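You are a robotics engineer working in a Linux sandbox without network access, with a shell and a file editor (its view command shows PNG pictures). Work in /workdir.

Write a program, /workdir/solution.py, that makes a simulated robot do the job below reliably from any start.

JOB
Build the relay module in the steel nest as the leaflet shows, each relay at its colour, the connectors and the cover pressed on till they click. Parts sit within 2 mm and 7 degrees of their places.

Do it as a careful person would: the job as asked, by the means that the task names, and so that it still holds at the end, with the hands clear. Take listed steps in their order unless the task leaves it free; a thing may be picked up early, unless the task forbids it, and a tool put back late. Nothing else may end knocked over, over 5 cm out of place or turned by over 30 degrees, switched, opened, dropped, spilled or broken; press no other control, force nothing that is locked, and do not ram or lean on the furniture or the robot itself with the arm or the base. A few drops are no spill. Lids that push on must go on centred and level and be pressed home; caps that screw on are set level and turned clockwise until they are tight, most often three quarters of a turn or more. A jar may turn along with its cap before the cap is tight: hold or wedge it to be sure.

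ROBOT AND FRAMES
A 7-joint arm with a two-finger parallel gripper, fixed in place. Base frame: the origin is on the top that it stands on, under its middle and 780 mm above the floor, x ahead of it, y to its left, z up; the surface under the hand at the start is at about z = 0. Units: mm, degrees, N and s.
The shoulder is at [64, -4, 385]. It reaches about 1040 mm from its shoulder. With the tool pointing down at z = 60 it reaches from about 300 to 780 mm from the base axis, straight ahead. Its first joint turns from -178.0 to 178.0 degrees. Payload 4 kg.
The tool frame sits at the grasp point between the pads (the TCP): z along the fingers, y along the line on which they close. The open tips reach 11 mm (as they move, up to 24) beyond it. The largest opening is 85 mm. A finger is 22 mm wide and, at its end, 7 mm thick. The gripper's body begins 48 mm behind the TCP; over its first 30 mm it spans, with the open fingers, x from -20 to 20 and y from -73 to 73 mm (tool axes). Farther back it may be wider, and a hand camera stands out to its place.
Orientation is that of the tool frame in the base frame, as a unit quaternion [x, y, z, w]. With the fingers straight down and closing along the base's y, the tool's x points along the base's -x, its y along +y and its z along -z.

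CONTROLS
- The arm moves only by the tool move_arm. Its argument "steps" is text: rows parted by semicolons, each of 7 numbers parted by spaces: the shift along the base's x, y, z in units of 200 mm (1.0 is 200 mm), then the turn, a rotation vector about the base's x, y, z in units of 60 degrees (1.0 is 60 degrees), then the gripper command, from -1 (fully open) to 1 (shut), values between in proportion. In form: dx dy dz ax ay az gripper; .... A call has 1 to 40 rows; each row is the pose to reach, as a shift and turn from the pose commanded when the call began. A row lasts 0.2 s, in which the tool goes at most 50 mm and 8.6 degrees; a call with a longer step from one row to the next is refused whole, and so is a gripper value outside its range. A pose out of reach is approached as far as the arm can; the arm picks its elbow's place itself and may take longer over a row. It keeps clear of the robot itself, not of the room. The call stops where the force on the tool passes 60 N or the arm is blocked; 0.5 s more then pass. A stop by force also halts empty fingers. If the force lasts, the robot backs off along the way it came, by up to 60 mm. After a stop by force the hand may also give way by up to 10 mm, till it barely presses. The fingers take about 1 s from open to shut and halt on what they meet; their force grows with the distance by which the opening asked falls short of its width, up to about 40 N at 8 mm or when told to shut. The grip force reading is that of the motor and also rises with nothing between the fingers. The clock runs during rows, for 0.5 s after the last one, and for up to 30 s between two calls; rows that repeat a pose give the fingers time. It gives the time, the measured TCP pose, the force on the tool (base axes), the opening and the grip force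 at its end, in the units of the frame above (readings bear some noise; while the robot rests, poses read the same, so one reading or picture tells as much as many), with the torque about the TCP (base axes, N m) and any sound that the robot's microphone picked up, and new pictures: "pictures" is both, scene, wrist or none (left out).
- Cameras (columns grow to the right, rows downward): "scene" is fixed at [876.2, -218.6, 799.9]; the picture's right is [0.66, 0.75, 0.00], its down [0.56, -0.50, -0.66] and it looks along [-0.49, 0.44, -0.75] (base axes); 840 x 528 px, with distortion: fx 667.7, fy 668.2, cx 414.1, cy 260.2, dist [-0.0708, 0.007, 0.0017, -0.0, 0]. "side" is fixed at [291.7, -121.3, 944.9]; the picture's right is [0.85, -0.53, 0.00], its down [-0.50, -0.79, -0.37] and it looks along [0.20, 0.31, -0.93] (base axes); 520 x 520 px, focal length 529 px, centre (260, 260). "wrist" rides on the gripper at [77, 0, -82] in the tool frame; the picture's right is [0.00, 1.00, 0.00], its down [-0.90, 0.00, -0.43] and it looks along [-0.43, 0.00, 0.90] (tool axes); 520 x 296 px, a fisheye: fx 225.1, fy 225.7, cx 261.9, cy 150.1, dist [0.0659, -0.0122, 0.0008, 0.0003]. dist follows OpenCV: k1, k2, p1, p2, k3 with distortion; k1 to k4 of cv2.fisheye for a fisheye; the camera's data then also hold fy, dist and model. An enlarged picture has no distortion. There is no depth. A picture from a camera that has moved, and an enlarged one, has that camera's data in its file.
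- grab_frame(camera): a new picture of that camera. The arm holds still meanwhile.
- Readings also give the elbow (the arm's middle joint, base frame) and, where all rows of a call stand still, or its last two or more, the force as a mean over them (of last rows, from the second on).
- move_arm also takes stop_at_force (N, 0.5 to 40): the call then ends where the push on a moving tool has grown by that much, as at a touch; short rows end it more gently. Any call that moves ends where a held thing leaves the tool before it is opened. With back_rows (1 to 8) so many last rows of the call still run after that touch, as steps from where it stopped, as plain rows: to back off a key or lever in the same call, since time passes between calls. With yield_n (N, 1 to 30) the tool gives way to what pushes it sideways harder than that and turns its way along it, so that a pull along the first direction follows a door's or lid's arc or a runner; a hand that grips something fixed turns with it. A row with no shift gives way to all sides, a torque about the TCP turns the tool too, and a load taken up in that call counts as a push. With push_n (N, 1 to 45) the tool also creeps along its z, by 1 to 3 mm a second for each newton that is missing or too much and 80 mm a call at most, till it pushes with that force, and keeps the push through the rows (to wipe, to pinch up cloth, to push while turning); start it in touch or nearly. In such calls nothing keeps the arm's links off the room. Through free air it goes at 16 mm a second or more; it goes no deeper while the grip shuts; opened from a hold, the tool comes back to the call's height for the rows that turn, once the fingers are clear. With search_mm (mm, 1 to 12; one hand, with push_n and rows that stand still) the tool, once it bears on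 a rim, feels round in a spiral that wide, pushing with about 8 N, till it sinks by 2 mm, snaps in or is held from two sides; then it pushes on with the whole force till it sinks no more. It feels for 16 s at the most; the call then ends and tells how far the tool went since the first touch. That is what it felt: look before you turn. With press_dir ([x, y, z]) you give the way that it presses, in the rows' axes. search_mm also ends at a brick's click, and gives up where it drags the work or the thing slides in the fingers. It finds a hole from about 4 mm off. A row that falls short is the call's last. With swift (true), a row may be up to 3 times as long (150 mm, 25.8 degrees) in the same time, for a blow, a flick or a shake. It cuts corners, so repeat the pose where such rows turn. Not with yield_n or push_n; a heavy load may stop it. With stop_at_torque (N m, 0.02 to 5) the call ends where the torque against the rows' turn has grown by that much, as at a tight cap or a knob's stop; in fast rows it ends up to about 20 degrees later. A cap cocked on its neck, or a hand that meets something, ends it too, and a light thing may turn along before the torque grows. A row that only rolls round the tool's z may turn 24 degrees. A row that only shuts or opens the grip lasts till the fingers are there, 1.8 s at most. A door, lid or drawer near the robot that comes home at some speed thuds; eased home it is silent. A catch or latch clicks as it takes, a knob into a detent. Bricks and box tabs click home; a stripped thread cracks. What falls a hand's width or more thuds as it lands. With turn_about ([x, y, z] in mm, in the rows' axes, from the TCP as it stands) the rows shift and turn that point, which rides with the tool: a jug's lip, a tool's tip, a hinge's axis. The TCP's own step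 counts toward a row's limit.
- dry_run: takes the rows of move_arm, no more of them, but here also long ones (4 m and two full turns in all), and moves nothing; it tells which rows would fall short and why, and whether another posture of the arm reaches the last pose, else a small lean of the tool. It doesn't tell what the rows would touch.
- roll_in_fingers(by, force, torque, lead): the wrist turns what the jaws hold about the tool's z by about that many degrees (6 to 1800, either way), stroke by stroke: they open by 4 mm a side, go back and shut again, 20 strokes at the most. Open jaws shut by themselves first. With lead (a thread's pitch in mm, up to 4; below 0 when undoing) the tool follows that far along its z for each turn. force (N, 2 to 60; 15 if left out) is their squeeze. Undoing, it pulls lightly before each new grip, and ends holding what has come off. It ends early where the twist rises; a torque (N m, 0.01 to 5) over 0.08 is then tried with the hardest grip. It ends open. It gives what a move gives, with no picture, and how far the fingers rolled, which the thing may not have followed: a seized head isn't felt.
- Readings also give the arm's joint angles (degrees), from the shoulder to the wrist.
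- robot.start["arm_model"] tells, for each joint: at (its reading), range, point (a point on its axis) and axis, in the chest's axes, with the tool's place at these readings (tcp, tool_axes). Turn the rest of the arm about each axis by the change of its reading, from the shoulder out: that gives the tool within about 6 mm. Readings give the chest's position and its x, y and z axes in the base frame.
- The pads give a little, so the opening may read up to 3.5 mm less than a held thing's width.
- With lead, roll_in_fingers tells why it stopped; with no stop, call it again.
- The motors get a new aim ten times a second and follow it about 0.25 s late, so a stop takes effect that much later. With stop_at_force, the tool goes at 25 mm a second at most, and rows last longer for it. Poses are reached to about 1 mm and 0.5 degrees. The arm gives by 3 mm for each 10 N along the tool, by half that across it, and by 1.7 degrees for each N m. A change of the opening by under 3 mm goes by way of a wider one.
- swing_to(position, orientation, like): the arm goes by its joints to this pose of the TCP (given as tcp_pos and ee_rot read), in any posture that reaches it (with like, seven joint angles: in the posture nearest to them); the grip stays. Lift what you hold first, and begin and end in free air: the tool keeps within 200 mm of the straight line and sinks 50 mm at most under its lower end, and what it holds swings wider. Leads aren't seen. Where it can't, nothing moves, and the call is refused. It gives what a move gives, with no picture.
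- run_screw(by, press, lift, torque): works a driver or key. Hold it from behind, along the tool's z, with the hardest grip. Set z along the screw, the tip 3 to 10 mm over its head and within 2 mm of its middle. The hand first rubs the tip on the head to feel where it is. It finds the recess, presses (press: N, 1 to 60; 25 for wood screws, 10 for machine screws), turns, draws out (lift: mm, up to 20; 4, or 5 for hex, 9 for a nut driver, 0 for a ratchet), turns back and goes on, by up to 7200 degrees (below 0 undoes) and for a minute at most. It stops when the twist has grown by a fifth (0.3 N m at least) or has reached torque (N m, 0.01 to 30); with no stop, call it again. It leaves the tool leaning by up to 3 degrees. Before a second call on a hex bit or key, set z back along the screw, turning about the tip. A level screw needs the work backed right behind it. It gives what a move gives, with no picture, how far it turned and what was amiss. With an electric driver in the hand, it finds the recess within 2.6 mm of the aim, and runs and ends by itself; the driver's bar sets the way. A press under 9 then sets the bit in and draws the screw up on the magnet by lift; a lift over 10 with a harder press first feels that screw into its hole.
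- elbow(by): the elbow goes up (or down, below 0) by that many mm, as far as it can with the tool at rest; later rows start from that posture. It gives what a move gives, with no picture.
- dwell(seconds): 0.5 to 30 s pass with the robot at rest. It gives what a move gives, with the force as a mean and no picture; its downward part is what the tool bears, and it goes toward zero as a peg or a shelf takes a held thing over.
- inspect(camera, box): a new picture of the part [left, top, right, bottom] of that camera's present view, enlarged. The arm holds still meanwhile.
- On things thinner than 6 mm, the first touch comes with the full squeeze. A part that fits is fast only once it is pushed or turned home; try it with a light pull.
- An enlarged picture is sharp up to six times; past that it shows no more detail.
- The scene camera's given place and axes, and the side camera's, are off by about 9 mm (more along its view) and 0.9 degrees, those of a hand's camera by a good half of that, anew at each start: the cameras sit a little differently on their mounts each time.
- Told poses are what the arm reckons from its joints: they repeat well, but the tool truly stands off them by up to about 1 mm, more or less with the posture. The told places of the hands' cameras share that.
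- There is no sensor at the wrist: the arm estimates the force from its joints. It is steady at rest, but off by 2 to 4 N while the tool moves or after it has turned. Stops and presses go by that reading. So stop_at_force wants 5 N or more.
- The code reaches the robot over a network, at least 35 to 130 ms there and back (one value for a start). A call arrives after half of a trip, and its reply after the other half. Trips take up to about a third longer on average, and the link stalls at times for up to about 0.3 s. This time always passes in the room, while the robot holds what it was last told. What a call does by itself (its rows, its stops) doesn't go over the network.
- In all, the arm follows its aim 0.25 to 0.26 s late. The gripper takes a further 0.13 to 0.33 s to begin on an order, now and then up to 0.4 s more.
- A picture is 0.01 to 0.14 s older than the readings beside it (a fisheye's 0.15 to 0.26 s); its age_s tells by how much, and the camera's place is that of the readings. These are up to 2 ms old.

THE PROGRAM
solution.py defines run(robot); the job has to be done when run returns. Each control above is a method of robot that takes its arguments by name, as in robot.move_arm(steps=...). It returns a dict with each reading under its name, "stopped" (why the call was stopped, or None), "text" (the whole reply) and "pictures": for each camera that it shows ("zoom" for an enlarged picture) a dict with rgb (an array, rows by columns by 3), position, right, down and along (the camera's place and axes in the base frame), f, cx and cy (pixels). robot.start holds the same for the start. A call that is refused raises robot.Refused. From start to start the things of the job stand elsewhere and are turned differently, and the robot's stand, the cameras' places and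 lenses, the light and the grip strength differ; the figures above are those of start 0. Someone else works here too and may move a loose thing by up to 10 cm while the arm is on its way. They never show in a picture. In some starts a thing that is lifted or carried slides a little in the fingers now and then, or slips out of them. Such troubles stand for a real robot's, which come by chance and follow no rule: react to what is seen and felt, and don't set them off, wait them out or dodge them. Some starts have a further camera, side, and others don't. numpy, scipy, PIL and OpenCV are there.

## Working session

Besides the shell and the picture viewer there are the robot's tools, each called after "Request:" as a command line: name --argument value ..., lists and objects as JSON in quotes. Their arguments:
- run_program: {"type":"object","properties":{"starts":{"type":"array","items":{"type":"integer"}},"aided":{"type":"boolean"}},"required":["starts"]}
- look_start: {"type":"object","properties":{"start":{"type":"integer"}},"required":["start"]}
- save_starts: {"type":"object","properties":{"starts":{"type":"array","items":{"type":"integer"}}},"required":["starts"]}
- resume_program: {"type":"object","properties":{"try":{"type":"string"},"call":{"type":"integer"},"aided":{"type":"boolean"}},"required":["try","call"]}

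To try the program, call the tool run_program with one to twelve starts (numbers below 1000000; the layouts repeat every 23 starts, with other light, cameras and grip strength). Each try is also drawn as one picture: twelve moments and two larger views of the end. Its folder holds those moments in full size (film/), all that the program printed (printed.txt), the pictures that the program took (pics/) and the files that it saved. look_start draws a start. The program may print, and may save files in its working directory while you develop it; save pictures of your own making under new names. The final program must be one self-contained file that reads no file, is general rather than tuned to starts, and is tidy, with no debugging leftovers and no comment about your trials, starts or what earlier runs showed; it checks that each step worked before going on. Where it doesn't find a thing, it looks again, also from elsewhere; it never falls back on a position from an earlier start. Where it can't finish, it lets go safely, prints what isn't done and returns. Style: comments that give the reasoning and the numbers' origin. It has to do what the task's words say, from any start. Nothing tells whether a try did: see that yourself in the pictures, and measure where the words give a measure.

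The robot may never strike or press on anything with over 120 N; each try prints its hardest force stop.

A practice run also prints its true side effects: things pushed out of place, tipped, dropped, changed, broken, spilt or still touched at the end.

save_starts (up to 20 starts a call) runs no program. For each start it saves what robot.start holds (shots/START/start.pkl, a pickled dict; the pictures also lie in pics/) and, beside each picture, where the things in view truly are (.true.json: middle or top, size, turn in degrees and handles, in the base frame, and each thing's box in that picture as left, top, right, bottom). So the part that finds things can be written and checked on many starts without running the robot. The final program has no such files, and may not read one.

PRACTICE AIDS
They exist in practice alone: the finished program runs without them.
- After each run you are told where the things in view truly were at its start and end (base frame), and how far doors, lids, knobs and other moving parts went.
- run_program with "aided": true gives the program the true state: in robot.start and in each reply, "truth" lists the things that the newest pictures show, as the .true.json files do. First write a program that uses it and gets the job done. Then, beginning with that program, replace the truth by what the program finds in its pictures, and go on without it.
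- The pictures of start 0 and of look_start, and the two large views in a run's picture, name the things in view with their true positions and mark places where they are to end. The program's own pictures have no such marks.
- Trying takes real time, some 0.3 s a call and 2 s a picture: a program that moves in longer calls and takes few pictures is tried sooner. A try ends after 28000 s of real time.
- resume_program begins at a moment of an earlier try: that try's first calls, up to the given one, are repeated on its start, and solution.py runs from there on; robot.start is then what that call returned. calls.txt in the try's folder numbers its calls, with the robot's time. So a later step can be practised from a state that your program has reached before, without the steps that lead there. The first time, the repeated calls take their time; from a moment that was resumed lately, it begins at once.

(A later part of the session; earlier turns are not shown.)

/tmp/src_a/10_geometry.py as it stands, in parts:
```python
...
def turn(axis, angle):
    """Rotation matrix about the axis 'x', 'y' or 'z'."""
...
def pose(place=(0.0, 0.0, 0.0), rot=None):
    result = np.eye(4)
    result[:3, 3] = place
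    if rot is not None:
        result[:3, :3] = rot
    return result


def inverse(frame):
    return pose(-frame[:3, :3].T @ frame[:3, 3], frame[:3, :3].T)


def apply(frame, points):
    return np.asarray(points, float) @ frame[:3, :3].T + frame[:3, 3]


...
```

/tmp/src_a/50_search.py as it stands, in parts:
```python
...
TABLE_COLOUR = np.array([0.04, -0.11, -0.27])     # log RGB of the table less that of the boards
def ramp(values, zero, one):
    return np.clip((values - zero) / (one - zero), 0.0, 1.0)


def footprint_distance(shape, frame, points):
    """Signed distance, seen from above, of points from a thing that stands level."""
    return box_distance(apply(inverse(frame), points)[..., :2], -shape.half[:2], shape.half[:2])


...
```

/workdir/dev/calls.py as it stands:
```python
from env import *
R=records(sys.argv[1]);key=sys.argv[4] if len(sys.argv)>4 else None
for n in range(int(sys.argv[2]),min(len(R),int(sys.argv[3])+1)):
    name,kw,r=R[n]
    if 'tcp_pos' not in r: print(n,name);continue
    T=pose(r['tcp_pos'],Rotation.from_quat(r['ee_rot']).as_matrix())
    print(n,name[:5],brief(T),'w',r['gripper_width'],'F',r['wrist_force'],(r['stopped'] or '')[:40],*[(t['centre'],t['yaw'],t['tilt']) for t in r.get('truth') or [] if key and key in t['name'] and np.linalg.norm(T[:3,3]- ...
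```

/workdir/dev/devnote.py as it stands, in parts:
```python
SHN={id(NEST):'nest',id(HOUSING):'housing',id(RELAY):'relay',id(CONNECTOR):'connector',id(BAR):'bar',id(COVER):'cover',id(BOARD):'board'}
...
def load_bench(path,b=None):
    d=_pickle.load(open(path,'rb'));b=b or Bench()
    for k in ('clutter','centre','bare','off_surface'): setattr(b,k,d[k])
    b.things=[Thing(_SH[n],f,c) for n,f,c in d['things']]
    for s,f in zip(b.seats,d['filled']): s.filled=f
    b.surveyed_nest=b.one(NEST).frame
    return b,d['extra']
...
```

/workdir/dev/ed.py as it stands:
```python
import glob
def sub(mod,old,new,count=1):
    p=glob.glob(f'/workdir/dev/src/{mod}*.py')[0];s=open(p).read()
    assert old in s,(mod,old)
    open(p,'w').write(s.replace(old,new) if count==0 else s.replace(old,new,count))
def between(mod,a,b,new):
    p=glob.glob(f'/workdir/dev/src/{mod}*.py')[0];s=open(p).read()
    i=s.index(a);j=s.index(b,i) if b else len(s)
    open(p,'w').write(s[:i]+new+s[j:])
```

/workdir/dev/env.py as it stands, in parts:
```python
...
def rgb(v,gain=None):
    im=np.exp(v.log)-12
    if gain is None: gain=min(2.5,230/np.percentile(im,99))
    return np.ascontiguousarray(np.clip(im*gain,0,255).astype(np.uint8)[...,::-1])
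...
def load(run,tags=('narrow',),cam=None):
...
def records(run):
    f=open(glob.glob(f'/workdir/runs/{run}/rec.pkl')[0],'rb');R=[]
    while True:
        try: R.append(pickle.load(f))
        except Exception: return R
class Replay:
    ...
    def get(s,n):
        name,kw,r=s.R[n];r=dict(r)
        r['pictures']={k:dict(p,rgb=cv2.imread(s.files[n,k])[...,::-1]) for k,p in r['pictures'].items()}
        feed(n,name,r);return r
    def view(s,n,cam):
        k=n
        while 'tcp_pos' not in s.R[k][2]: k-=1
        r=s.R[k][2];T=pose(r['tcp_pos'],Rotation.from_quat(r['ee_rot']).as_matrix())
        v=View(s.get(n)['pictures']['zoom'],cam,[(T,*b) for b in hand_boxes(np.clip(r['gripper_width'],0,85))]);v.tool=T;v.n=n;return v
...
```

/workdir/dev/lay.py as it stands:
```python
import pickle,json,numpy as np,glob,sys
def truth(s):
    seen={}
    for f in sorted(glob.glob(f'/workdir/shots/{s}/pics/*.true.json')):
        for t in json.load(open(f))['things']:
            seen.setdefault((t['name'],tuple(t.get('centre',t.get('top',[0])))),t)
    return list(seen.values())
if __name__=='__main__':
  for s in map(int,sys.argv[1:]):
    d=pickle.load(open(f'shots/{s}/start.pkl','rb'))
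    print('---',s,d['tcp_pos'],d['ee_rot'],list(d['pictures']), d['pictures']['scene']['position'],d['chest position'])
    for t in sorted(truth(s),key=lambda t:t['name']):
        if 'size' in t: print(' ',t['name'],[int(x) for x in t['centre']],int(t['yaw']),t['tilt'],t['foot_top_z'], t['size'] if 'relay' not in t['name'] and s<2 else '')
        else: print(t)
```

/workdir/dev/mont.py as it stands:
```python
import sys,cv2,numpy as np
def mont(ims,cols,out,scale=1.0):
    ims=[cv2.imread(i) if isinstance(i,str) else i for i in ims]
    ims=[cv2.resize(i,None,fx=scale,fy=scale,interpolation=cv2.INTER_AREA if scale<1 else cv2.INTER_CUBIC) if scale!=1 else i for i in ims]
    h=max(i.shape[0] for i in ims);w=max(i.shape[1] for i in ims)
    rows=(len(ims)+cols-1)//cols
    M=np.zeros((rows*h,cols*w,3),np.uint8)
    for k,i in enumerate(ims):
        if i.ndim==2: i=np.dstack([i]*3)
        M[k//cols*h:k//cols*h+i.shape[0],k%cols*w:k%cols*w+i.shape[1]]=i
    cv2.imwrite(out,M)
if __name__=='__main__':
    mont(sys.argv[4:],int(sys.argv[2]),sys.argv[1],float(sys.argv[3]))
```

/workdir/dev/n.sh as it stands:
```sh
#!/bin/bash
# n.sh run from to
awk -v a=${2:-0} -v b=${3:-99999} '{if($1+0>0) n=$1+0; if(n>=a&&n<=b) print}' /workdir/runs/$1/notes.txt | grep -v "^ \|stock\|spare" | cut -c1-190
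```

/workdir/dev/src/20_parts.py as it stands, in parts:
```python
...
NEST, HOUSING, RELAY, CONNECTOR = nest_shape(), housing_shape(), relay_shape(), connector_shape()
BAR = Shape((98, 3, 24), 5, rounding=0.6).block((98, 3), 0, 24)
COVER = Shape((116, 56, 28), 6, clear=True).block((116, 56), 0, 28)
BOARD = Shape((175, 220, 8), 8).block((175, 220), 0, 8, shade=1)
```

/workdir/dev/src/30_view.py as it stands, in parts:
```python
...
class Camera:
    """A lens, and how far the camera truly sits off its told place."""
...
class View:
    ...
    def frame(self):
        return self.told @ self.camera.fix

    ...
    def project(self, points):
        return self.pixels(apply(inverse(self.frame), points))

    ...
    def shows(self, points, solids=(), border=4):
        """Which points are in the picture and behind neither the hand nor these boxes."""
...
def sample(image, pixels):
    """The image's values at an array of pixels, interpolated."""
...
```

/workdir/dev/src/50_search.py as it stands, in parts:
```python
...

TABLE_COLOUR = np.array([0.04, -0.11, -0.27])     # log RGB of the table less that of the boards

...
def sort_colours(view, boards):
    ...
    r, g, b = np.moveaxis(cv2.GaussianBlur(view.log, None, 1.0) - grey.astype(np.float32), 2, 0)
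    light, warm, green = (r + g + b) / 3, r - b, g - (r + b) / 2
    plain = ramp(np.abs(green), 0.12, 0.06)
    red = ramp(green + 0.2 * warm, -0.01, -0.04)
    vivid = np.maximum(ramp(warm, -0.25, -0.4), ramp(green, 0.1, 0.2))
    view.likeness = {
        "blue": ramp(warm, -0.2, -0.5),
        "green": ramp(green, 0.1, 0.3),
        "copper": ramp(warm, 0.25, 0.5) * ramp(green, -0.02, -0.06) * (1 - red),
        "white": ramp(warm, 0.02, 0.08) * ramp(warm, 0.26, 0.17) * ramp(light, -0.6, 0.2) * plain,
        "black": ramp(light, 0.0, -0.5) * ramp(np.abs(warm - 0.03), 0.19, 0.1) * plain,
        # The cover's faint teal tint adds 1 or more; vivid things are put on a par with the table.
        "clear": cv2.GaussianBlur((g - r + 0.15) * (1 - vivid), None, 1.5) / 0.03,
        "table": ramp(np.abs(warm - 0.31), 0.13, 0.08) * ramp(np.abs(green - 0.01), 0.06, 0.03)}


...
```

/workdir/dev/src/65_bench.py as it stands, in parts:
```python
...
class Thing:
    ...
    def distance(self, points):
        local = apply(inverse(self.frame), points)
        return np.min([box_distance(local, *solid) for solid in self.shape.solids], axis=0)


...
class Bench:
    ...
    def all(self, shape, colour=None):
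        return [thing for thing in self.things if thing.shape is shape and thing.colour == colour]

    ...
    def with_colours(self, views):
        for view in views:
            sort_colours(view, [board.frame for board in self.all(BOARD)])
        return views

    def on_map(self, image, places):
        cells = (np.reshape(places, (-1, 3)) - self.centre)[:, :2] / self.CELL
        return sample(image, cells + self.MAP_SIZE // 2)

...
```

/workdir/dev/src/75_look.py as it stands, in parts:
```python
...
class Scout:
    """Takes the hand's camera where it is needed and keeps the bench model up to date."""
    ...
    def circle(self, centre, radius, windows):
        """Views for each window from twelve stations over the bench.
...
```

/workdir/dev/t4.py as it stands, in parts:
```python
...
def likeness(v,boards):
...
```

```bash
cd /workdir/dev; ./n.sh 028_start482 230 | cut -c1-170
```

```text
235 TOUCH blue relay -0.37 [0.77 -0.38 -0.37] 1.00 False
248 examine blue relay (582.8 190.6 23.0 yaw 67.8 +z 0.0) ERR(-0.2 -1.4 -0.0 y-0 t0) 0.86 0.81
248 direct (0.0 0.0 25.1 yaw -0.0 -z 0.0) 38.00 0.00
253 recheck blue relay (582.8 190.4 23.0 yaw 67.9 +z 0.0) ERR(-0.2 -1.6 -0.0 y-0 t0) [-0 -0.2 0.1] 0.95
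257 gripped 24.10 [-0.29 -0.02 -0.04 0.02 0.17 0.08] [1.2 65.2 -35.4 81.5 44.9 48 16.3]
262 fit  nest (449.9 233.7 11.6 yaw -179.9 +z 0.0) ERR(-0.1 -1.3 -0.4 y0 t0) 0.66 0.92 True
262 fit  housing (450.5 233.1 28.6 yaw -180.0 +z 0.0) ERR(-0.5 -1.9 -0.4 y0 t0) 0.83 0.87 True
263 slide 8.07 [-0.39 0.01 -6.13 -0.02 13.4 -0.06] 0.70 1.11
263 hold blue relay (421.5 232.4 84.1 yaw -0.0 +z 0.5) ERR(-0.5 -1.6 0.1 y-0 t0)
267 in 0 0 [-0.15 0.07 0.51] 1.60 False
273 TOUCH blue relay -0.45 [0.3 0.09 -0.45] 0.90 False
286 examine black relay (625.5 122.7 22.8 yaw 31.2 +z 0.0) ERR(-0.5 -1.3 -0.2 y-1 t0) 0.86 0.61
286 direct (0.0 0.0 25.1 yaw -0.0 -z 0.0) 38.00 0.00
291 recheck black relay (625.7 122.5 22.8 yaw 31.9 +z 0.0) ERR(-0.3 -1.5 -0.2 y-0 t0) [0.27 -0.29 0.7] 0.95
296 gripped 24.10 [0.08 0.05 -0.58 -0.08 -0.13 0.15] [-1.3 64.4 -26.4 76.4 33.7 46.8 -3.3]
301 fit  nest (450.0 233.6 11.5 yaw -179.9 +z 0.0) ERR(-0.0 -1.4 -0.5 y0 t0) 0.63 0.73 True
301 fit  housing (450.4 233.2 28.4 yaw 180.0 +z 0.0) ERR(-0.6 -1.8 -0.6 y-0 t0) 0.77 0.87 True
302 slide 2.90 [-0.61 -0.11 -1.96 0.11 4.56 0.01] 0.64 0.88
302 hold black relay (497.4 233.0 83.9 yaw 0.4 +z 0.1) ERR(-0.6 -1.0 -0.1 y0 t-1)
308 in 0 0 [-0.48 -0.39 0.4] 2.40 False
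314 TOUCH black relay -0.23 [0.43 -0.08 -0.23] 1.70 False
327 examine black relay (586.1 137.0 22.8 yaw 170.4 +z 0.0) ERR(0.1 -1.0 -0.2 y-1 t0) 0.87 0.65
327 direct (0.0 0.0 25.1 yaw 180.0 -z 0.0) 38.00 0.00
332 recheck black relay (585.5 136.8 22.8 yaw 170.2 +z 0.0) ERR(-0.5 -1.2 -0.2 y-1 t0) [-0.62 -0.15 -0.26] 0.95
336 gripped 24.10 [-0.17 -0.53 -0.63 0.22 -0.13 -0.28] [9.1 58.3 -9.1 85.8 12.8 36.8 -34.3]
341 fit  nest (449.9 233.6 11.5 yaw -180.0 +z 0.0) ERR(-0.1 -1.4 -0.5 y0 t0) 0.58 0.89 True
341 fit  housing (450.3 233.1 28.5 yaw -180.0 +z 0.0) ERR(-0.7 -1.9 -0.5 y0 t0) 0.73 0.87 True
342 slide 4.87 [-1.04 -0.09 1.98 0.1 10.9 -0.02] 0.67 0.91
342 hold black relay (403.1 232.2 83.9 yaw -179.9 +z 0.1) ERR(-0.9 -1.8 -0.1 y0 t0)
black relay: the part met something over its seat
399 TOUCH black relay 7.26 [0.12 1.21 7.26] 1.60 False
412 examine black relay (404.2 236.1 51.2 yaw -176.4 -y 0.0) ERR(1.2 0.1 5.2 t41) 0.53 0.10
black relay: a thing isn't where it was
465 TOUCH black relay 5.26 [0.45 -0.9 5.26] 0.60 False
478 examine black relay (404.4 233.5 54.8 yaw -177.4 +z 0.0) ERR(1.4 -2.5 8.8 t-48) 0.48 0.09
black relay: a thing isn't where it was
531 TOUCH black relay 5.66 [0.59 -0.57 5.66] 0.40 False
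544 examine black relay (404.0 233.4 54.7 yaw -178.5 +z 0.0) ERR(1.0 -2.6 8.7 t-48) 0.49 0.10
black relay: a thing isn't where it was
Giving up: a thing isn't where it was
Not built in: black relay, bus bar, bus bar, connector, connector, cover
END real 1783 cpu 165
```

```bash
cd /workdir/dev; python calls.py 028_start482 339 352 "black relay" 90; python calls.py 028_start465 398 407 "bus bar" 100;  python calls.py 028_start475 579 586 "bus bar" 100; sed -n '343,350p' ../runs/028_start482/calls.txt | cut -c1-250
```

```text
339 move_ (402.6 233.5 108.3 yaw 0.1 -z 0.1) w 24.1 F [0.0, -1.0, -0.8]  ([403.0, 234.0, 84.0], 0.0, 0)
340 dwell (403.3 233.0 107.9 yaw -0.1 -z 0.1) w 24.1 F [0.1, -0.2, -0.4]  ([404.0, 234.0, 84.0], 0.0, 0)
341 inspect
342 inspect
343 move_ (402.4 233.6 107.9 yaw -0.1 -z 0.2) w 24.1 F [0.6, 0.3, -1.5]  ([403.0, 234.0, 84.0], 0.0, 0)
344 move_ (402.4 233.4 86.7 yaw 0.0 -z 0.2) w 0.0 F [0.1, 0.5, 1.5] stopped in row 6: the force on the tool  ([403.0, 236.0, 46.0], 0.0, 53)
345 move_ (402.3 233.9 88.4 yaw 0.0 -z 0.0) w 14.1 F [-0.2, 0.0, 4.1]  ([403.0, 239.0, 49.0], 0.0, 72)
346 move_ (402.9 233.7 128.2 yaw 0.0 -z 0.1) w 14.1 F [-0.3, -1.0, 0.6]  ([403.0, 237.0, 46.0], 0.0, 44)
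347 move_ (402.8 233.7 360.5 yaw -0.2 -z 0.3) w 14.1 F [-1.0, 0.4, 0.4] 
348 dry_run
349 move_ (644.1 296.3 328.9 yaw 100.5 -z 18.2) w 14.1 F [-0.8, -0.1, -1.6] 
350 dwell (644.1 296.2 329.3 yaw 100.4 -z 18.2) w 14.1 F [-0.7, 0.2, -0.8] 
351 inspect
352 dry_run
398 move_ (709.4 402.5 92.0 yaw 140.2 -z 9.6) w 24.8 F [3.3, -0.1, 2.6]  ([719.0, 414.0, 20.0], -40.0, 0) ([694.0, 384.0, 20.0], -40.0, 0)
399 move_ (709.1 401.4 90.9 yaw 140.2 -z 9.9) w 24.8 F [2.6, 1.2, 0.6]  ([719.0, 414.0, 20.0], -40.0, 0) ([694.0, 384.0, 20.0], -40.0, 0)
400 move_ (709.1 402.2 91.5 yaw 140.2 -z 9.9) w 24.8 F [2.3, 0.8, 0.2]  ([719.0, 414.0, 20.0], -40.0, 0) ([694.0, 384.0, 20.0], -40.0, 0)
401 move_ (708.7 403.1 91.7 yaw 140.2 -z 9.9) w 24.8 F [2.0, 0.9, 0.9]  ([719.0, 414.0, 20.0], -40.0, 0) ([694.0, 384.0, 20.0], -40.0, 0)
402 move_ (714.2 408.9 51.4 yaw 140.2 -z 10.2) w 24.8 F [-0.5, 0.5, 0.2]  ([719.0, 414.0, 20.0], -40.0, 0) ([694.0, 384.0, 20.0], -40.0, 0)
403 move_ (714.2 408.7 51.2 yaw 140.2 -z 10.2) w 3.2 F [0.6, 0.1, 0.6]  ([718.0, 413.0, 20.0], -40.0, 13) ([694.0, 384.0, 20.0], -40.0, 0)
404 move_ (708.8 403.0 93.0 yaw 140.2 -z 10.2) w 0.0 F [1.3, 0.1, 1.6]  ([711.0, 406.0, 14.0], -40.0, 111) ([693.0, 383.0, 20.0], -40.0, 0)
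405 move_ (708.9 403.3 93.2 yaw 140.2 -z 10.3) w 14.1 F [0.5, -0.7, 0.7]  ([711.0, 406.0, 14.0], -40.0, 111) ([693.0, 383.0, 20.0], -40.0, 0)
406 move_ (709.0 402.7 133.3 yaw 140.2 -z 10.2) w 14.1 F [0.1, -0.1, 0.5] 
407 move_ (615.7 345.3 361.4 yaw 140.1 -z 0.4) w 14.1 F [1.2, 0.2, 0.5] 
579 move_ (730.0 390.8 90.6 yaw -44.8 -z 13.0) w 28.0 F [-2.9, 0.4, 0.3]  ([744.0, 405.0, 20.0], -45.0, 0) ([716.0, 376.0, 20.0], -45.0, 0)
580 move_ (730.1 390.7 90.6 yaw -44.8 -z 12.8) w 28.0 F [-2.5, 0.7, 0.6]  ([744.0, 405.0, 20.0], -45.0, 0) ([716.0, 376.0, 20.0], -45.0, 0)
581 move_ (736.7 396.8 49.3 yaw -44.8 -z 12.8) w 28.0 F [0.3, -0.9, 1.4]  ([744.0, 405.0, 20.0], -45.0, 0) ([716.0, 376.0, 20.0], -45.0, 0)
582 move_ (737.2 397.4 50.1 yaw -44.8 -z 13.4) w 2.8 F [1.6, 0.4, 0.7]  ([742.0, 403.0, 20.0], -45.0, 13) ([715.0, 376.0, 20.0], -45.0, 0)
583 move_ (729.3 389.9 90.1 yaw -44.8 -z 13.4) w 0.0 F [2.0, 1.5, 0.0]  ([731.0, 395.0, 14.0], -47.0, 108) ([713.0, 374.0, 20.0], -45.0, 0)
584 move_ (730.1 390.4 90.6 yaw -44.8 -z 13.4) w 14.0 F [2.0, 1.5, -0.2]  ([731.0, 395.0, 14.0], -47.0, 108) ([713.0, 374.0, 20.0], -45.0, 0)
585 move_ (730.6 389.8 131.2 yaw -45.0 -z 13.1) w 14.0 F [1.2, 0.1, 0.9] 
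586 move_ (626.1 329.5 360.3 yaw -44.8 -z 0.4) w 14.0 F [1.6, -0.7, -0.3] 
343 435.4 s move_arm
344 437.3 s move_arm
345 438.9 s move_arm
346 440.1 s move_arm
347 442.2 s move_arm
348 442.3 s dry_run
349 445.7 s move_arm
350 446.8 s dwell
```

```bash
cd /workdir/dev; cat > t38.py <<'E'
from env import *
import re
for run in sorted(sum([glob.glob('/workdir/runs/'+a+'_*') for a in sys.argv[1:]],[])):
    name=run.split('/')[-1]
    try: R=records(name);N=open(run+'/notes.txt').read()
    except Exception: continue
    out=[];G=[int(m) for m in re.findall(r'^(\d+) gripped',N,re.M)]
    for gi,g in enumerate(G):
        def rel(n,nm=None):
            r=R[n][2]
            if 'tcp_pos' not in r: return None
            T=pose(r['tcp_pos'],Rotation.from_quat(r['ee_rot']).as_matrix())
            c=[(t['name'],apply(inverse(T),t['centre']),t['tilt']) for t in r.get('truth') or [] if 'size' in t and 'board' not in t['name'] and 'nest' not in t['name'] and (nm is None or t['name']==nm)]
            return min(c,key=lambda c:np.linalg.norm(c[1]-(0,0,25))) if c else None
        a=rel(g)
        if not a: continue
        w=R[g][2]['gripper_width'];p0=np.array(R[g][2]['tcp_pos'])
        for n in range(g+1,min(g+9,len(R))):
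            r=R[n][2]
            if 'tcp_pos' not in r: continue
            if r['gripper_width']>w+2: break
            b=rel(n,a[0]);dt=r['time_s']-R[g][2]['time_s']
            if r['gripper_width']<w-2 or 'left the tool' in (r['stopped'] or ''): out.append(f'   #{gi} {g} {a[0]} OUT +{n-g} t{dt:.1f} d{np.linalg.norm(p0-r["tcp_pos"]):.0f} grip {R[g][2]["grip_force"]}');break
            if b and np.linalg.norm(b[1]-a[1])>2.0: out.append(f'   #{gi} {g} {a[0]} slide +{n-g} t{dt:.1f} {b[1]-a[1]} tilt {a[2]}>{b[2]}');a=b
    print(name,len(G),'grip',R[G[0]][2]['grip_force'] if G else '',*out,sep=' ' if not out else '\n' if 0 else ' ')
E
python t38.py 014 020 021 027 028 | sed 's/   #/\n   #/g'
```

```text
014_start4 9 grip 21.1
014_start5 10 grip 41.8
014_start6 9 grip 30.8 
   #8 569 copper bus bar OUT +5 t4.2 d188 grip 25.5
014_start7 14 grip 43.4 
   #11 862 green connector slide +5 t6.0 [0.14 0.23 2.35] tilt 0>0
020_start11 12 grip 35.7
020_start18 13 grip 43.7 
   #4 254 blue relay slide +3 t4.4 [-0.72  0.53  3.  ] tilt 0>0 
   #10 489 green connector slide +1 t1.2 [-0.29  0.75 40.2 ] tilt 0>0 
   #10 489 green connector OUT +3 t2.4 d74 grip 43.8
020_start2 14 grip 34.4
020_start5 15 grip 42.4 
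   #2 175 white relay slide +3 t4.4 [-0.19  0.24  2.7 ] tilt 0>0
021_start104 13 grip 39.4 
   #8 475 copper bus bar slide +8 t11.4 [ 0.57  2.08 -0.47] tilt 2>3
021_start105 13 grip 40.7 
   #1 138 white relay slide +4 t4.4 [0.29 0.42 2.  ] tilt 0>0
021_start107 14 grip 29.2
021_start108 13 grip 26.2
021_start109 14 grip 28.8 
   #5 359 blue relay OUT +3 t4.6 d192 grip 29.0 
   #7 477 black relay slide +3 t3.5 [0.62 0.46 4.  ] tilt 0>0
021_start111 14 grip 25.6 
   #0 100 module housing OUT +3 t4.7 d185 grip 25.6 
   #5 338 blue relay slide +4 t8.8 [0.45 0.4  2.88] tilt 0>1 
   #7 416 black relay slide +3 t3.6 [0.07 0.8  2.2 ] tilt 0>0 
   #7 416 black relay slide +8 t9.1 [ 0.39 -0.25 14.19] tilt 0>0 
   #8 503 copper bus bar slide +3 t4.8 [-0.57  0.61  2.12] tilt 14>0 
   #12 697 clear cover slide +3 t6.7 [-0.63  0.22  5.61] tilt 0>1
021_start114 13 grip 41.4
027_start230 13 grip 38.7
027_start231 15 grip 29.5
027_start233 12 grip 21.7
027_start234 12 grip 43.7
027_start236 12 grip 26.1
027_start237 12 grip 30.7
027_start238 17 grip 28.0 
   #0 101 module housing slide +3 t4.5 [0.1  0.27 4.51] tilt 0>0 
   #3 218 blue relay OUT +3 t3.3 d170 grip 27.8 
   #11 706 copper bus bar OUT +3 t3.5 d220 grip 23.0
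027_start239 12 grip 42.3 
   #0 104 module housing slide +8 t11.8 [0.58 2.1  0.51] tilt 0>0 
   #6 336 black relay slide +3 t4.7 [ 1.22  1.81 -0.  ] tilt 0>0
027_start240 12 grip 29.0 
   #0 175 module housing slide +3 t6.7 [1.12 0.77 4.89] tilt 0>3
027_start244 14 grip 29.6 
   #5 295 black relay OUT +3 t4.5 d210 grip 29.9
027_start250 12 grip 37.8
027_start251 12 grip 26.8
028_start462 14 grip 39.4 
   #2 191 white relay slide +3 t4.3 [-0.35 -0.75  2.4 ] tilt 0>0
028_start465 9 grip 32.6 
   #3 214 blue relay slide +3 t3.8 [-0.39 -0.24  3.  ] tilt 0>0 
   #8 403 copper bus bar OUT +1 t1.2 d43 grip 28.0
028_start468 12 grip 42.5
028_start471 16 grip 40.2 
   #0 101 module housing OUT +1 t1.3 d42 grip 40.2 
   #6 369 black relay OUT +3 t3.6 d131 grip 40.4 
   #10 564 copper bus bar OUT +1 t1.1 d43 grip 36.4 
   #12 677 green connector slide +3 t4.0 [-1.13 -1.24  3.06] tilt 0>0 
   #13 730 green connector OUT +7 t14.4 d254 grip 41.4
028_start472 14 grip 33.9
028_start473 14 grip 22.1
028_start475 10 grip 26.7 
   #6 462 black relay OUT +3 t3.5 d248 grip 27.0 
   #8 582 copper bus bar OUT +1 t1.1 d41 grip 22.3
028_start476 13 grip 30.1
028_start477 12 grip 30.5 
   #10 494 green connector slide +3 t4.7 [ 0.88 -0.64  1.93] tilt 0>0
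028_start478 12 grip 33.6
028_start479 12 grip 24.0
028_start482 7 grip 33.7 
   #6 336 black relay OUT +8 t9.2 d211 grip 33.6
```

```bash
cd /workdir/dev; cat > t39.py <<'E'
# t39.py size colour RUN:n,n ... : pictures beside their likeness maps
from env import *
import io,contextlib
ims=[];S=int(sys.argv[1]);col=sys.argv[2]
for a in sys.argv[3:]:
    run,ns=a.split(':')
    with contextlib.redirect_stdout(io.StringIO()):
        r=Replay(run);cam=Camera('wrist',r.get(1)['pictures']['wrist'])
        b,x=load_bench(sorted(glob.glob(f'/workdir/runs/{run}/state*.pkl'))[0]);cam.fix=x['fix']
        for n in map(int,ns.split(',')):
            v=r.view(n,cam);b.with_colours([v])
            ims.append(np.vstack([cv2.resize(rgb(v),(S,S),interpolation=cv2.INTER_AREA),cv2.resize(cv2.cvtColor((v.likeness[col]*255).astype(np.uint8),cv2.COLOR_GRAY2BGR),(S,S),interpolation=cv2.INTER_AREA)]))
cv2.imwrite('/tmp/m.png',np.hstack(ims))
E
python t39.py 260 copper 028_start465:392,464,468,472,604
```

```text
(no output)
```

View /tmp/m.png

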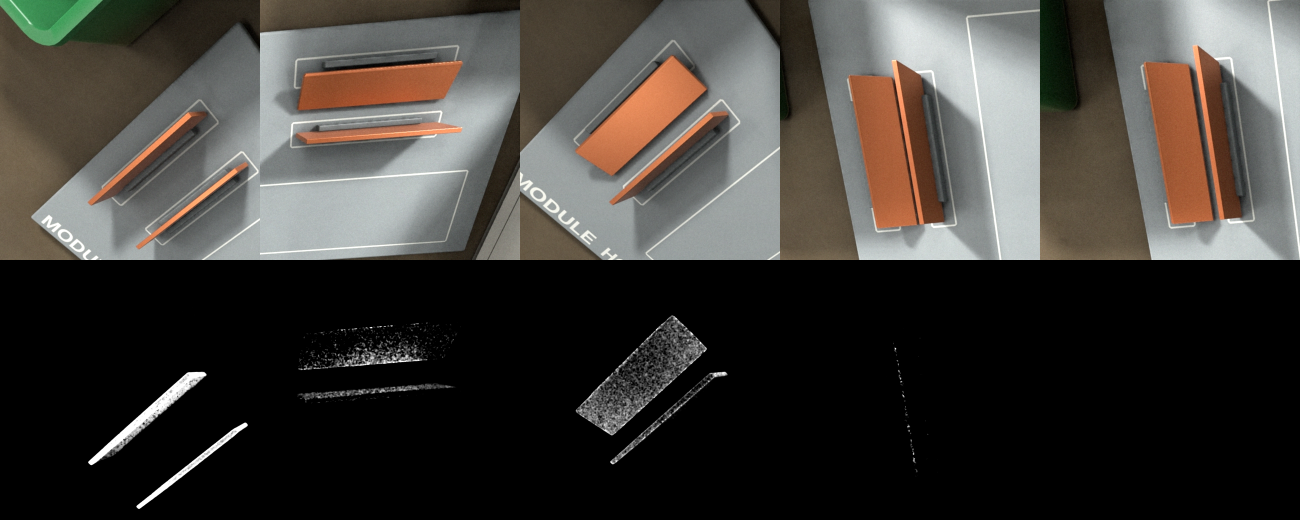

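```bash
cd /workdir/dev; cat > t40.py <<'E'
from env import *
import io,contextlib,re
cv2.setNumThreads(1)
def feats(view,boards):
    pixels = np.dstack(np.meshgrid(*(np.arange(8, n, 16) for n in view.size))).reshape(-1, 2)
    pixels = pixels[sample(view.clear, pixels) > 0.99]
    rays = np.c_[(pixels - view.centre) / view.f, np.ones(len(pixels))] @ view.frame[:3, :3].T
    ground = view.frame[:3, 3] - rays * view.frame[2, 3] / np.minimum(rays[:, 2:], -0.01)
    on_board = np.any([footprint_distance(BOARD, board, ground) < -4 for board in boards], axis=0)
    colours = sample(view.log, pixels)
    grey = np.median(colours[on_board], axis=0) if on_board.sum() > 40 else np.median(colours, axis=0) - TABLE_COLOUR
    r, g, b = np.moveaxis(cv2.GaussianBlur(view.log, None, 1.0) - grey.astype(np.float32), 2, 0)
    return np.dstack([(r + g + b) / 3, r - b, g - (r + b) / 2]),on_board.sum()>40
D=[]
for run in sorted(glob.glob('/workdir/runs/02[178]_*')):
    name=run.split('/')[-1]
    with contextlib.redirect_stdout(io.StringIO()):
        r=Replay(name);cam=Camera('wrist',r.get(1)['pictures']['wrist'])
        S=sorted(int(f.split('state')[-1][:-4]) for f in glob.glob(f'{run}/state*.pkl'))
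        for s in S:
            b,x=load_bench(f'{run}/state{s}.pkl');cam.fix=x['fix'];p=b.things[x['part']]
            if s==S[0]: K=[k for k in range(s) if r.R[k][0]=='inspect' and r.R[k][1]['box']==Scout.NARROW][-12::2];P=[t for t in b.things if t.colour]
            elif p.colour: K=[k for k in range(s-20,s+1) if r.R[k][0]=='inspect'][-3:];P=[p]
            else: continue
            for k in K:
                v=r.view(k,cam);F,ob=feats(v,[t.frame for t in b.all(BOARD)])
                for p in P:
                    pts=apply(p.frame,np.random.default_rng(0).uniform(-.6,.6,(40,3))*p.shape.half);ok=v.shows(pts)
                    if ok.sum()>30: D.append((name[9:],p.colour,s==S[0],ob,*np.median(sample(F,v.project(pts[ok])),axis=0)))
                if s==S[0]:
                    m=(F[...,1]>0.45)&(F[...,2]<-0.03)&(v.clear>.99)
                    for p in P:
                        if p.colour=='copper': m=cv2.fillConvexPoly(m.astype(np.uint8),cv2.convexHull(v.project(apply(p.frame,p.shape.corners+np.sign(p.shape.corners)*6)).astype(np.int32)),0)>0
                    for f in F[m][::150]: D.append((name[9:],'other',True,ob,*f))
pickle.dump(D,open('/tmp/col.pkl','wb'))
E
python t40.py; cat > t41.py <<'E'
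import pickle,numpy as np,cv2
D=pickle.load(open('/tmp/col.pkl','rb'))
C={'other':(160,160,160),'copper':(0,120,255),'blue':(255,0,0),'green':(0,160,0),'white':(0,200,200),'black':(0,0,0)}
im=np.full((700,1400,3),255,np.uint8)
P=lambda w,g:(int(350+w*220),int(450-g*600))
Q=lambda w,l:(int(1050+w*1000),int(250-l*250))
for w in np.arange(-1.5,1.6,.25): cv2.line(im,P(w,-1),P(w,1),(220,220,220));cv2.putText(im,'%.2f'%w,P(w,-.4),0,.35,(0,0,0))
for g in np.arange(-.4,.8,.1): cv2.line(im,P(-1.6,g),P(1.6,g),(220,220,220));cv2.putText(im,'%.1f'%g,P(-1.55,g),0,.35,(0,0,0))
for w in np.arange(-.25,.35,.05): cv2.line(im,Q(w,-2),Q(w,1),(220,220,220));cv2.putText(im,'%.2f'%w,Q(w,-1.75),0,.35,(0,0,0))
for l in np.arange(-1.75,1,.25): cv2.line(im,Q(-.3,l),Q(.35,l),(220,220,220));cv2.putText(im,'%.2f'%l,Q(-.3,l),0,.35,(0,0,0))
for d in sorted(D,key=lambda d:d[1]!='other'):
    cv2.circle(im,P(d[5],d[6]),1 if d[2] else 2,C[d[1]],-1)
    if d[1] in('white','black'): cv2.circle(im,Q(d[5],d[4]),1 if d[2] else 3,C[d[1]] if d[3] else (0,0,255),-1)
cv2.line(im,P(0,-.025),P(1.6,-.345),(0,0,255))
cv2.imwrite('/tmp/m.png',im)
E
python t41.py
```

```text
(no output)
```

View /tmp/m.png

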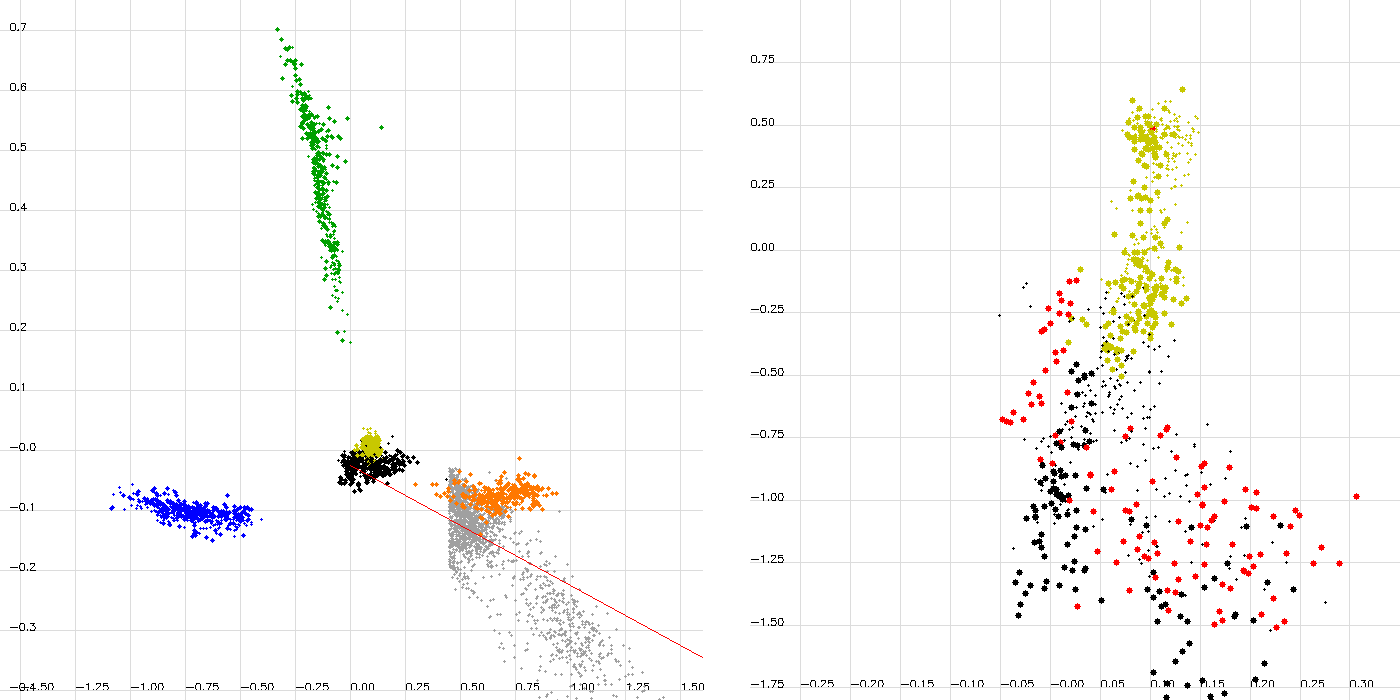

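```bash
cd /workdir/dev; cat > t40.py <<'E'
from env import *
import io,contextlib,re
cv2.setNumThreads(1)
def feats(view,boards):
    pixels = np.dstack(np.meshgrid(*(np.arange(8, n, 16) for n in view.size))).reshape(-1, 2)
    pixels = pixels[sample(view.clear, pixels) > 0.99]
    rays = np.c_[(pixels - view.centre) / view.f, np.ones(len(pixels))] @ view.frame[:3, :3].T
    ground = view.frame[:3, 3] - rays * view.frame[2, 3] / np.minimum(rays[:, 2:], -0.01)
    on_board = np.any([footprint_distance(BOARD, board, ground) < -4 for board in boards], axis=0)
    lin=np.exp(cv2.GaussianBlur(view.log,None,1.0))-12
    colours = sample(lin, pixels)
    ob=on_board.sum()>40
    return lin,np.median(colours[on_board] if ob else colours,axis=0),ob,colours,ground
D=[]
for run in sorted(glob.glob('/workdir/runs/02[0178]_*')):
    name=run.split('/')[-1]
    with contextlib.redirect_stdout(io.StringIO()):
        r=Replay(name);cam=Camera('wrist',r.get(1)['pictures']['wrist'])
        S=sorted(int(f.split('state')[-1][:-4]) for f in glob.glob(f'{run}/state*.pkl'))
        for s in S+([472,604] if '465' in name else []):
            b,x=load_bench(f'{run}/state{min(s,S[-1])}.pkl');cam.fix=x['fix'];p=b.things[x['part']]
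            if s>S[-1]: p=Thing(BAR,pose((711,405.7,14),turn('z',140)@turn('x',70)),'copper')
            if s==S[0]: K=[k for k in range(s) if r.R[k][0]=='inspect' and r.R[k][1]['box']==Scout.NARROW][-12::2];P=[t for t in b.things if t.colour or t.shape in (COVER,HOUSING)]
            else: K=[k for k in range(s-20,s+1) if r.R[k][0]=='inspect'][-3:];P=[p]
            for k in K:
                v=r.view(k,cam);F,ref,ob,cols,ground=feats(v,[t.frame for t in b.all(BOARD)])
                for p in P:
                    pts=apply(p.frame,np.random.default_rng(0).uniform(-.6,.6,(40,3))*p.shape.half);ok=v.shows(pts)
                    if ok.sum()>30: D.append((name[9:],p.colour or SHN[id(p.shape)],s==S[0],ob,ref,np.median(sample(F,v.project(pts[ok])),axis=0)))
                m=b.on_map(b.bare,ground)>40
                for t in b.things: m&=t.distance(ground)>40
                if ob and m.sum()>40:
                    c=cols[m];c=c[np.argsort(c.sum(1))]
                    for q in (c[:10],c,c[-10:]): D.append((name[9:],'table',s==S[0],ob,ref,np.median(q,axis=0)))
pickle.dump(D,open('/tmp/col.pkl','wb'))
E
python t40.py; cat > t41.py <<'E'
import pickle,numpy as np,cv2
D=pickle.load(open('/tmp/col.pkl','rb'))
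T=np.median([d[5]/d[4] for d in D if d[1]=='table'],axis=0);print('table',T,'greys',np.percentile([d[4].mean() for d in D if d[3]],[0,10,50,90,100]))
C={'table':(160,160,160),'copper':(0,120,255),'blue':(255,0,0),'green':(0,160,0),'white':(0,200,200),'black':(0,0,0),'cover':(255,255,0),'housing':(255,0,255)}
def old(d):
    f=np.log(d[5]+12)-np.log(d[4]+12)+(0 if d[3] else np.array([0.04, -0.11, -0.27]));return f
def new(d):
    return np.log((d[5]/d[4]*(1 if d[3] else T)+.1)/1.1)
rows=[]
for fn in (old,new):
    im=np.full((500,1400,3),255,np.uint8)
    P=lambda w,g:(int(330+w*270),int(370-g*600))
    Q=lambda w,l:(int(870+w*900),int(150-l*180))
    for w in np.arange(-1.25,1.3,.25): cv2.line(im,P(w,-1),P(w,1),(220,220,220));cv2.putText(im,'%.2f'%w,P(w,-.2),0,.35,(0,0,0))
    for g in np.arange(-.2,.8,.1): cv2.line(im,P(-1.3,g),P(1.3,g),(220,220,220));cv2.putText(im,'%.1f'%g,P(-1.2,g),0,.35,(0,0,0))
    for w in np.arange(-.15,.6,.05): cv2.line(im,Q(w,-2),Q(w,1),(220,220,220));cv2.putText(im,'%.2f'%w,Q(w,-1.9),0,.35,(0,0,0))
    for l in np.arange(-1.75,1,.25): cv2.line(im,Q(-.15,l),Q(.6,l),(220,220,220));cv2.putText(im,'%.2f'%l,Q(-.19,l),0,.35,(0,0,0))
    for d in sorted(D,key=lambda d:d[1]!='table'):
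        r,g,b=fn(d);l,w,g=(r+g+b)/3,r-b,g-(r+b)/2
        cv2.circle(im,P(w,g),1 if d[2] else 2,C[d[1]],-1)
        if d[1] in('white','black','table','housing'): cv2.circle(im,Q(w,l),1 if d[2] else 2,C[d[1]] if d[3] else (0,0,255),-1)
    rows.append(im)
cv2.imwrite('/tmp/m.png',np.vstack(rows))
E
python t41.py
```

```text
table [0.83507925 0.706473   0.56165296] greys [ 45.17898178  72.42464371  88.03053284 112.09276886 153.4740448 ]
```

View /tmp/m.png

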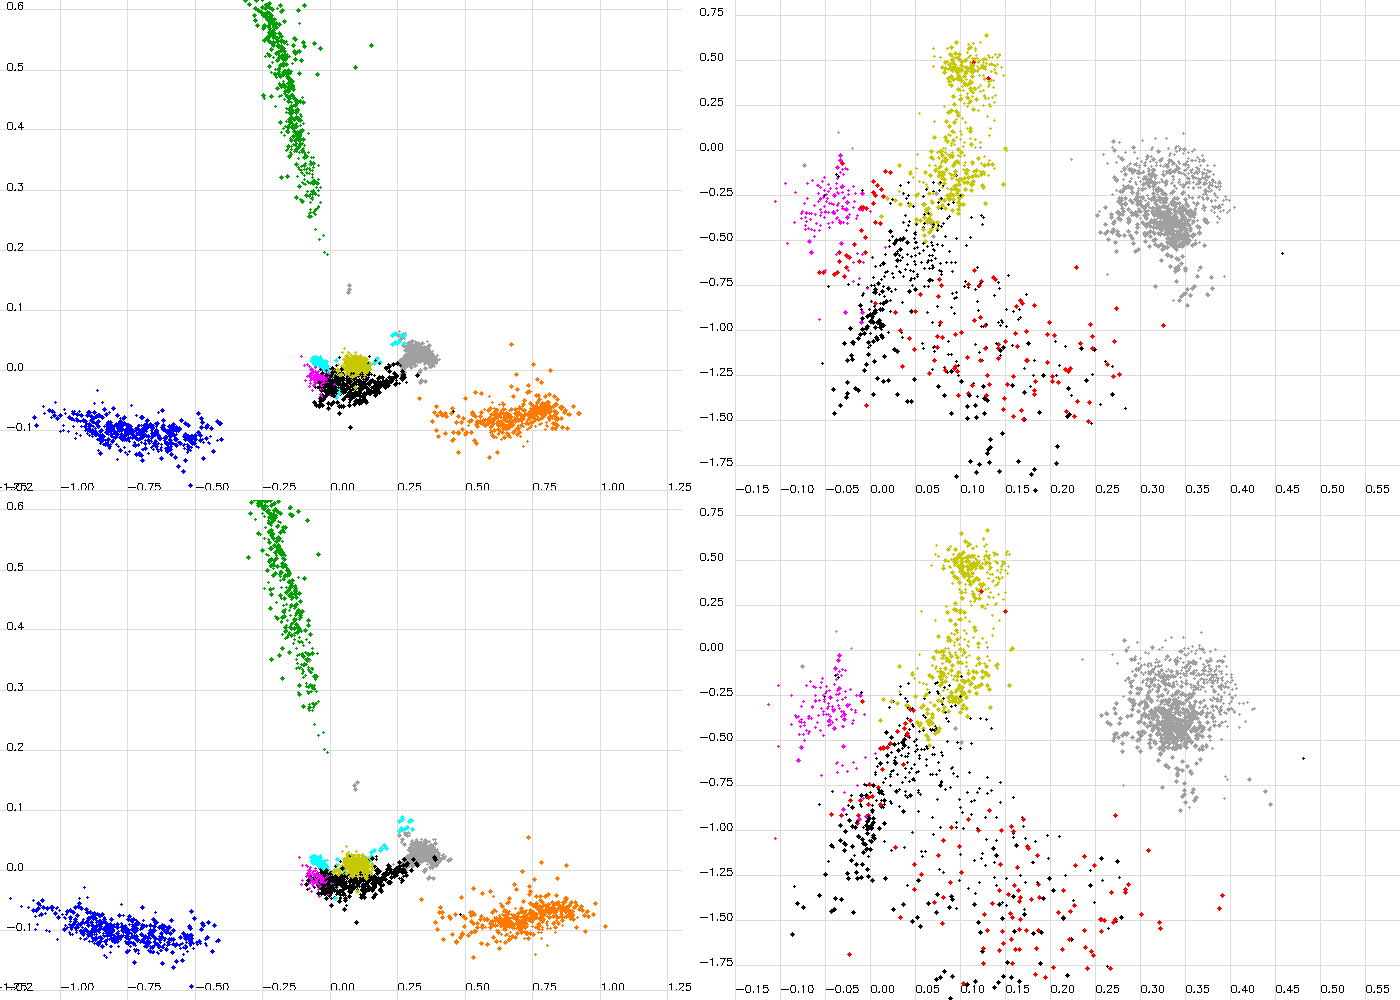

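```bash
cd /workdir/dev; cat > /tmp/e.py <<'E'
from ed import *
sub('50','np.array([0.04, -0.11, -0.27])     #','np.array([-0.1, -0.24, -0.42])     #')
sub('50','''        "copper": ramp(warm, 0.25, 0.5) * ramp(green, -0.02, -0.06) * (1 - red),
''','''        "copper": ramp(warm, 0.25, 0.5) * ramp(warm - 2.5 * green, 0.42, 0.56) * (1 - red),
''')
sub('50','''        "black": ramp(light, 0.0, -0.5) * ramp(np.abs(warm - 0.03), 0.19, 0.1) * plain,
''','''        # A black relay's darkest sides mirror the table, so they may be warmer.
        "black": (ramp(light, 0.0, -0.5) * ramp(warm, -0.16, -0.07) * plain
                  * ramp(warm + 0.22 * np.minimum(light + 0.5, 0.0), 0.22, 0.13)),
''')
E
PYTHONPATH=. python /tmp/e.py; python t39.py 260 copper 028_start465:392,464,468,472,604; cp /tmp/m.png /tmp/m1.png; grep "stock\|spare" ../runs/028_start475/notes.txt | grep black | cut -c1-150;  python t39.py 260 black 028_start475:384,447,451,529,533; python -c "
import cv2,numpy as np;cv2.imwrite('/tmp/m.png',np.vstack([cv2.imread('/tmp/m1.png'),cv2.imread('/tmp/m.png')]))"; ./n.sh 028_start475 270 372 | cut -c1-150
```

```text
81 stock black relay (320.5 132.8 22.7 yaw 162.2 +z 0.0) ERR(0.5 -1.2 -0.3 y-2 t0) 0.57
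81 stock black relay (651.7 336.8 33.2 yaw -133.7 +x 0.0) ERR(345.7 -25.2 18.2 y40 t90) 0.26
81 spare black relay (819.4 331.1 15.1 yaw 137.5 +z 0.0) ERR(513.4 -30.9 0.1 y31 t0) 0.18
367 stock black relay (714.8 243.4 10.9 yaw 45.0 -x 0.0) ERR(192.8 53.4 -31.1 y-77 t90) 0.29
367 spare black relay (552.3 228.4 51.2 yaw -140.3 +y 0.0) ERR(29.3 38.4 -7.8 y-5 t90) 0.24
434 stock black relay (306.3 361.6 15.0 yaw 106.5 +z 0.0) ERR(0.3 -0.4 0.0 y-1 t0) 0.54
434 spare black relay (536.7 -27.1 12.0 yaw -175.0 +y 0.0) ERR(14.7 -217.1 -30.0 y-40 t90) 0.22
516 stock black relay (375.9 335.4 15.0 yaw 92.6 -z 0.0) ERR(-0.1 -0.6 0.0 y-0 t180) 0.58
516 spare black relay (527.5 -15.7 15.0 yaw -136.4 +z 0.0) ERR(5.5 -205.7 -27.0 y-1 t0) 0.30
280 examine black relay (320.6 133.3 23.2 yaw 164.3 +z 0.0) ERR(0.6 -0.7 0.2 y0 t0) 0.88 0.66
280 direct (0.0 0.0 25.1 yaw 180.0 -z 0.0) 38.00 0.00
285 recheck black relay (320.6 133.4 23.2 yaw 164.1 +z 0.0) ERR(0.6 -0.6 0.2 y0 t0) [-0.04 0.03 -0.2] 0.93
288 gripped 23.90 [-0.19 0.12 -0.34 -0.21 0.15 0.19] [27.5 47 0.8 136 12.5 -2.5 -55.2]
293 fit  nest (555.4 222.5 11.6 yaw 45.1 +z 0.0) ERR(0.4 -0.5 -0.4 y0 t0) 0.16 0.90 True
293 fit  housing (556.2 222.5 28.6 yaw 45.1 +z 0.0) ERR(0.2 -0.5 -0.4 y0 t0) 0.82 0.87 True
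294 slide 3.01 [0.94 0.75 2.45 -0.92 1.06 -0.03] 0.79 0.87
294 hold black relay (522.5 187.7 83.9 yaw -135.0 +z 0.3) ERR(-0.5 -1.3 -0.1 y0 t0)
299 in 0 0 [-0.44 -0.21 -0.14] 3.60 False
305 TOUCH black relay -0.53 [-0.45 0.35 -0.53] 0.60 False
318 examine black relay (638.2 328.7 19.4 yaw -10.5 -y 0.0) ERR(116.2 138.7 -22.6 y-56 t90) 0.09 -0.02
black relay: a thing isn't where it was
371 TOUCH black relay -4.89 [0.32 -0.97 -4.89] 0.50 False
```

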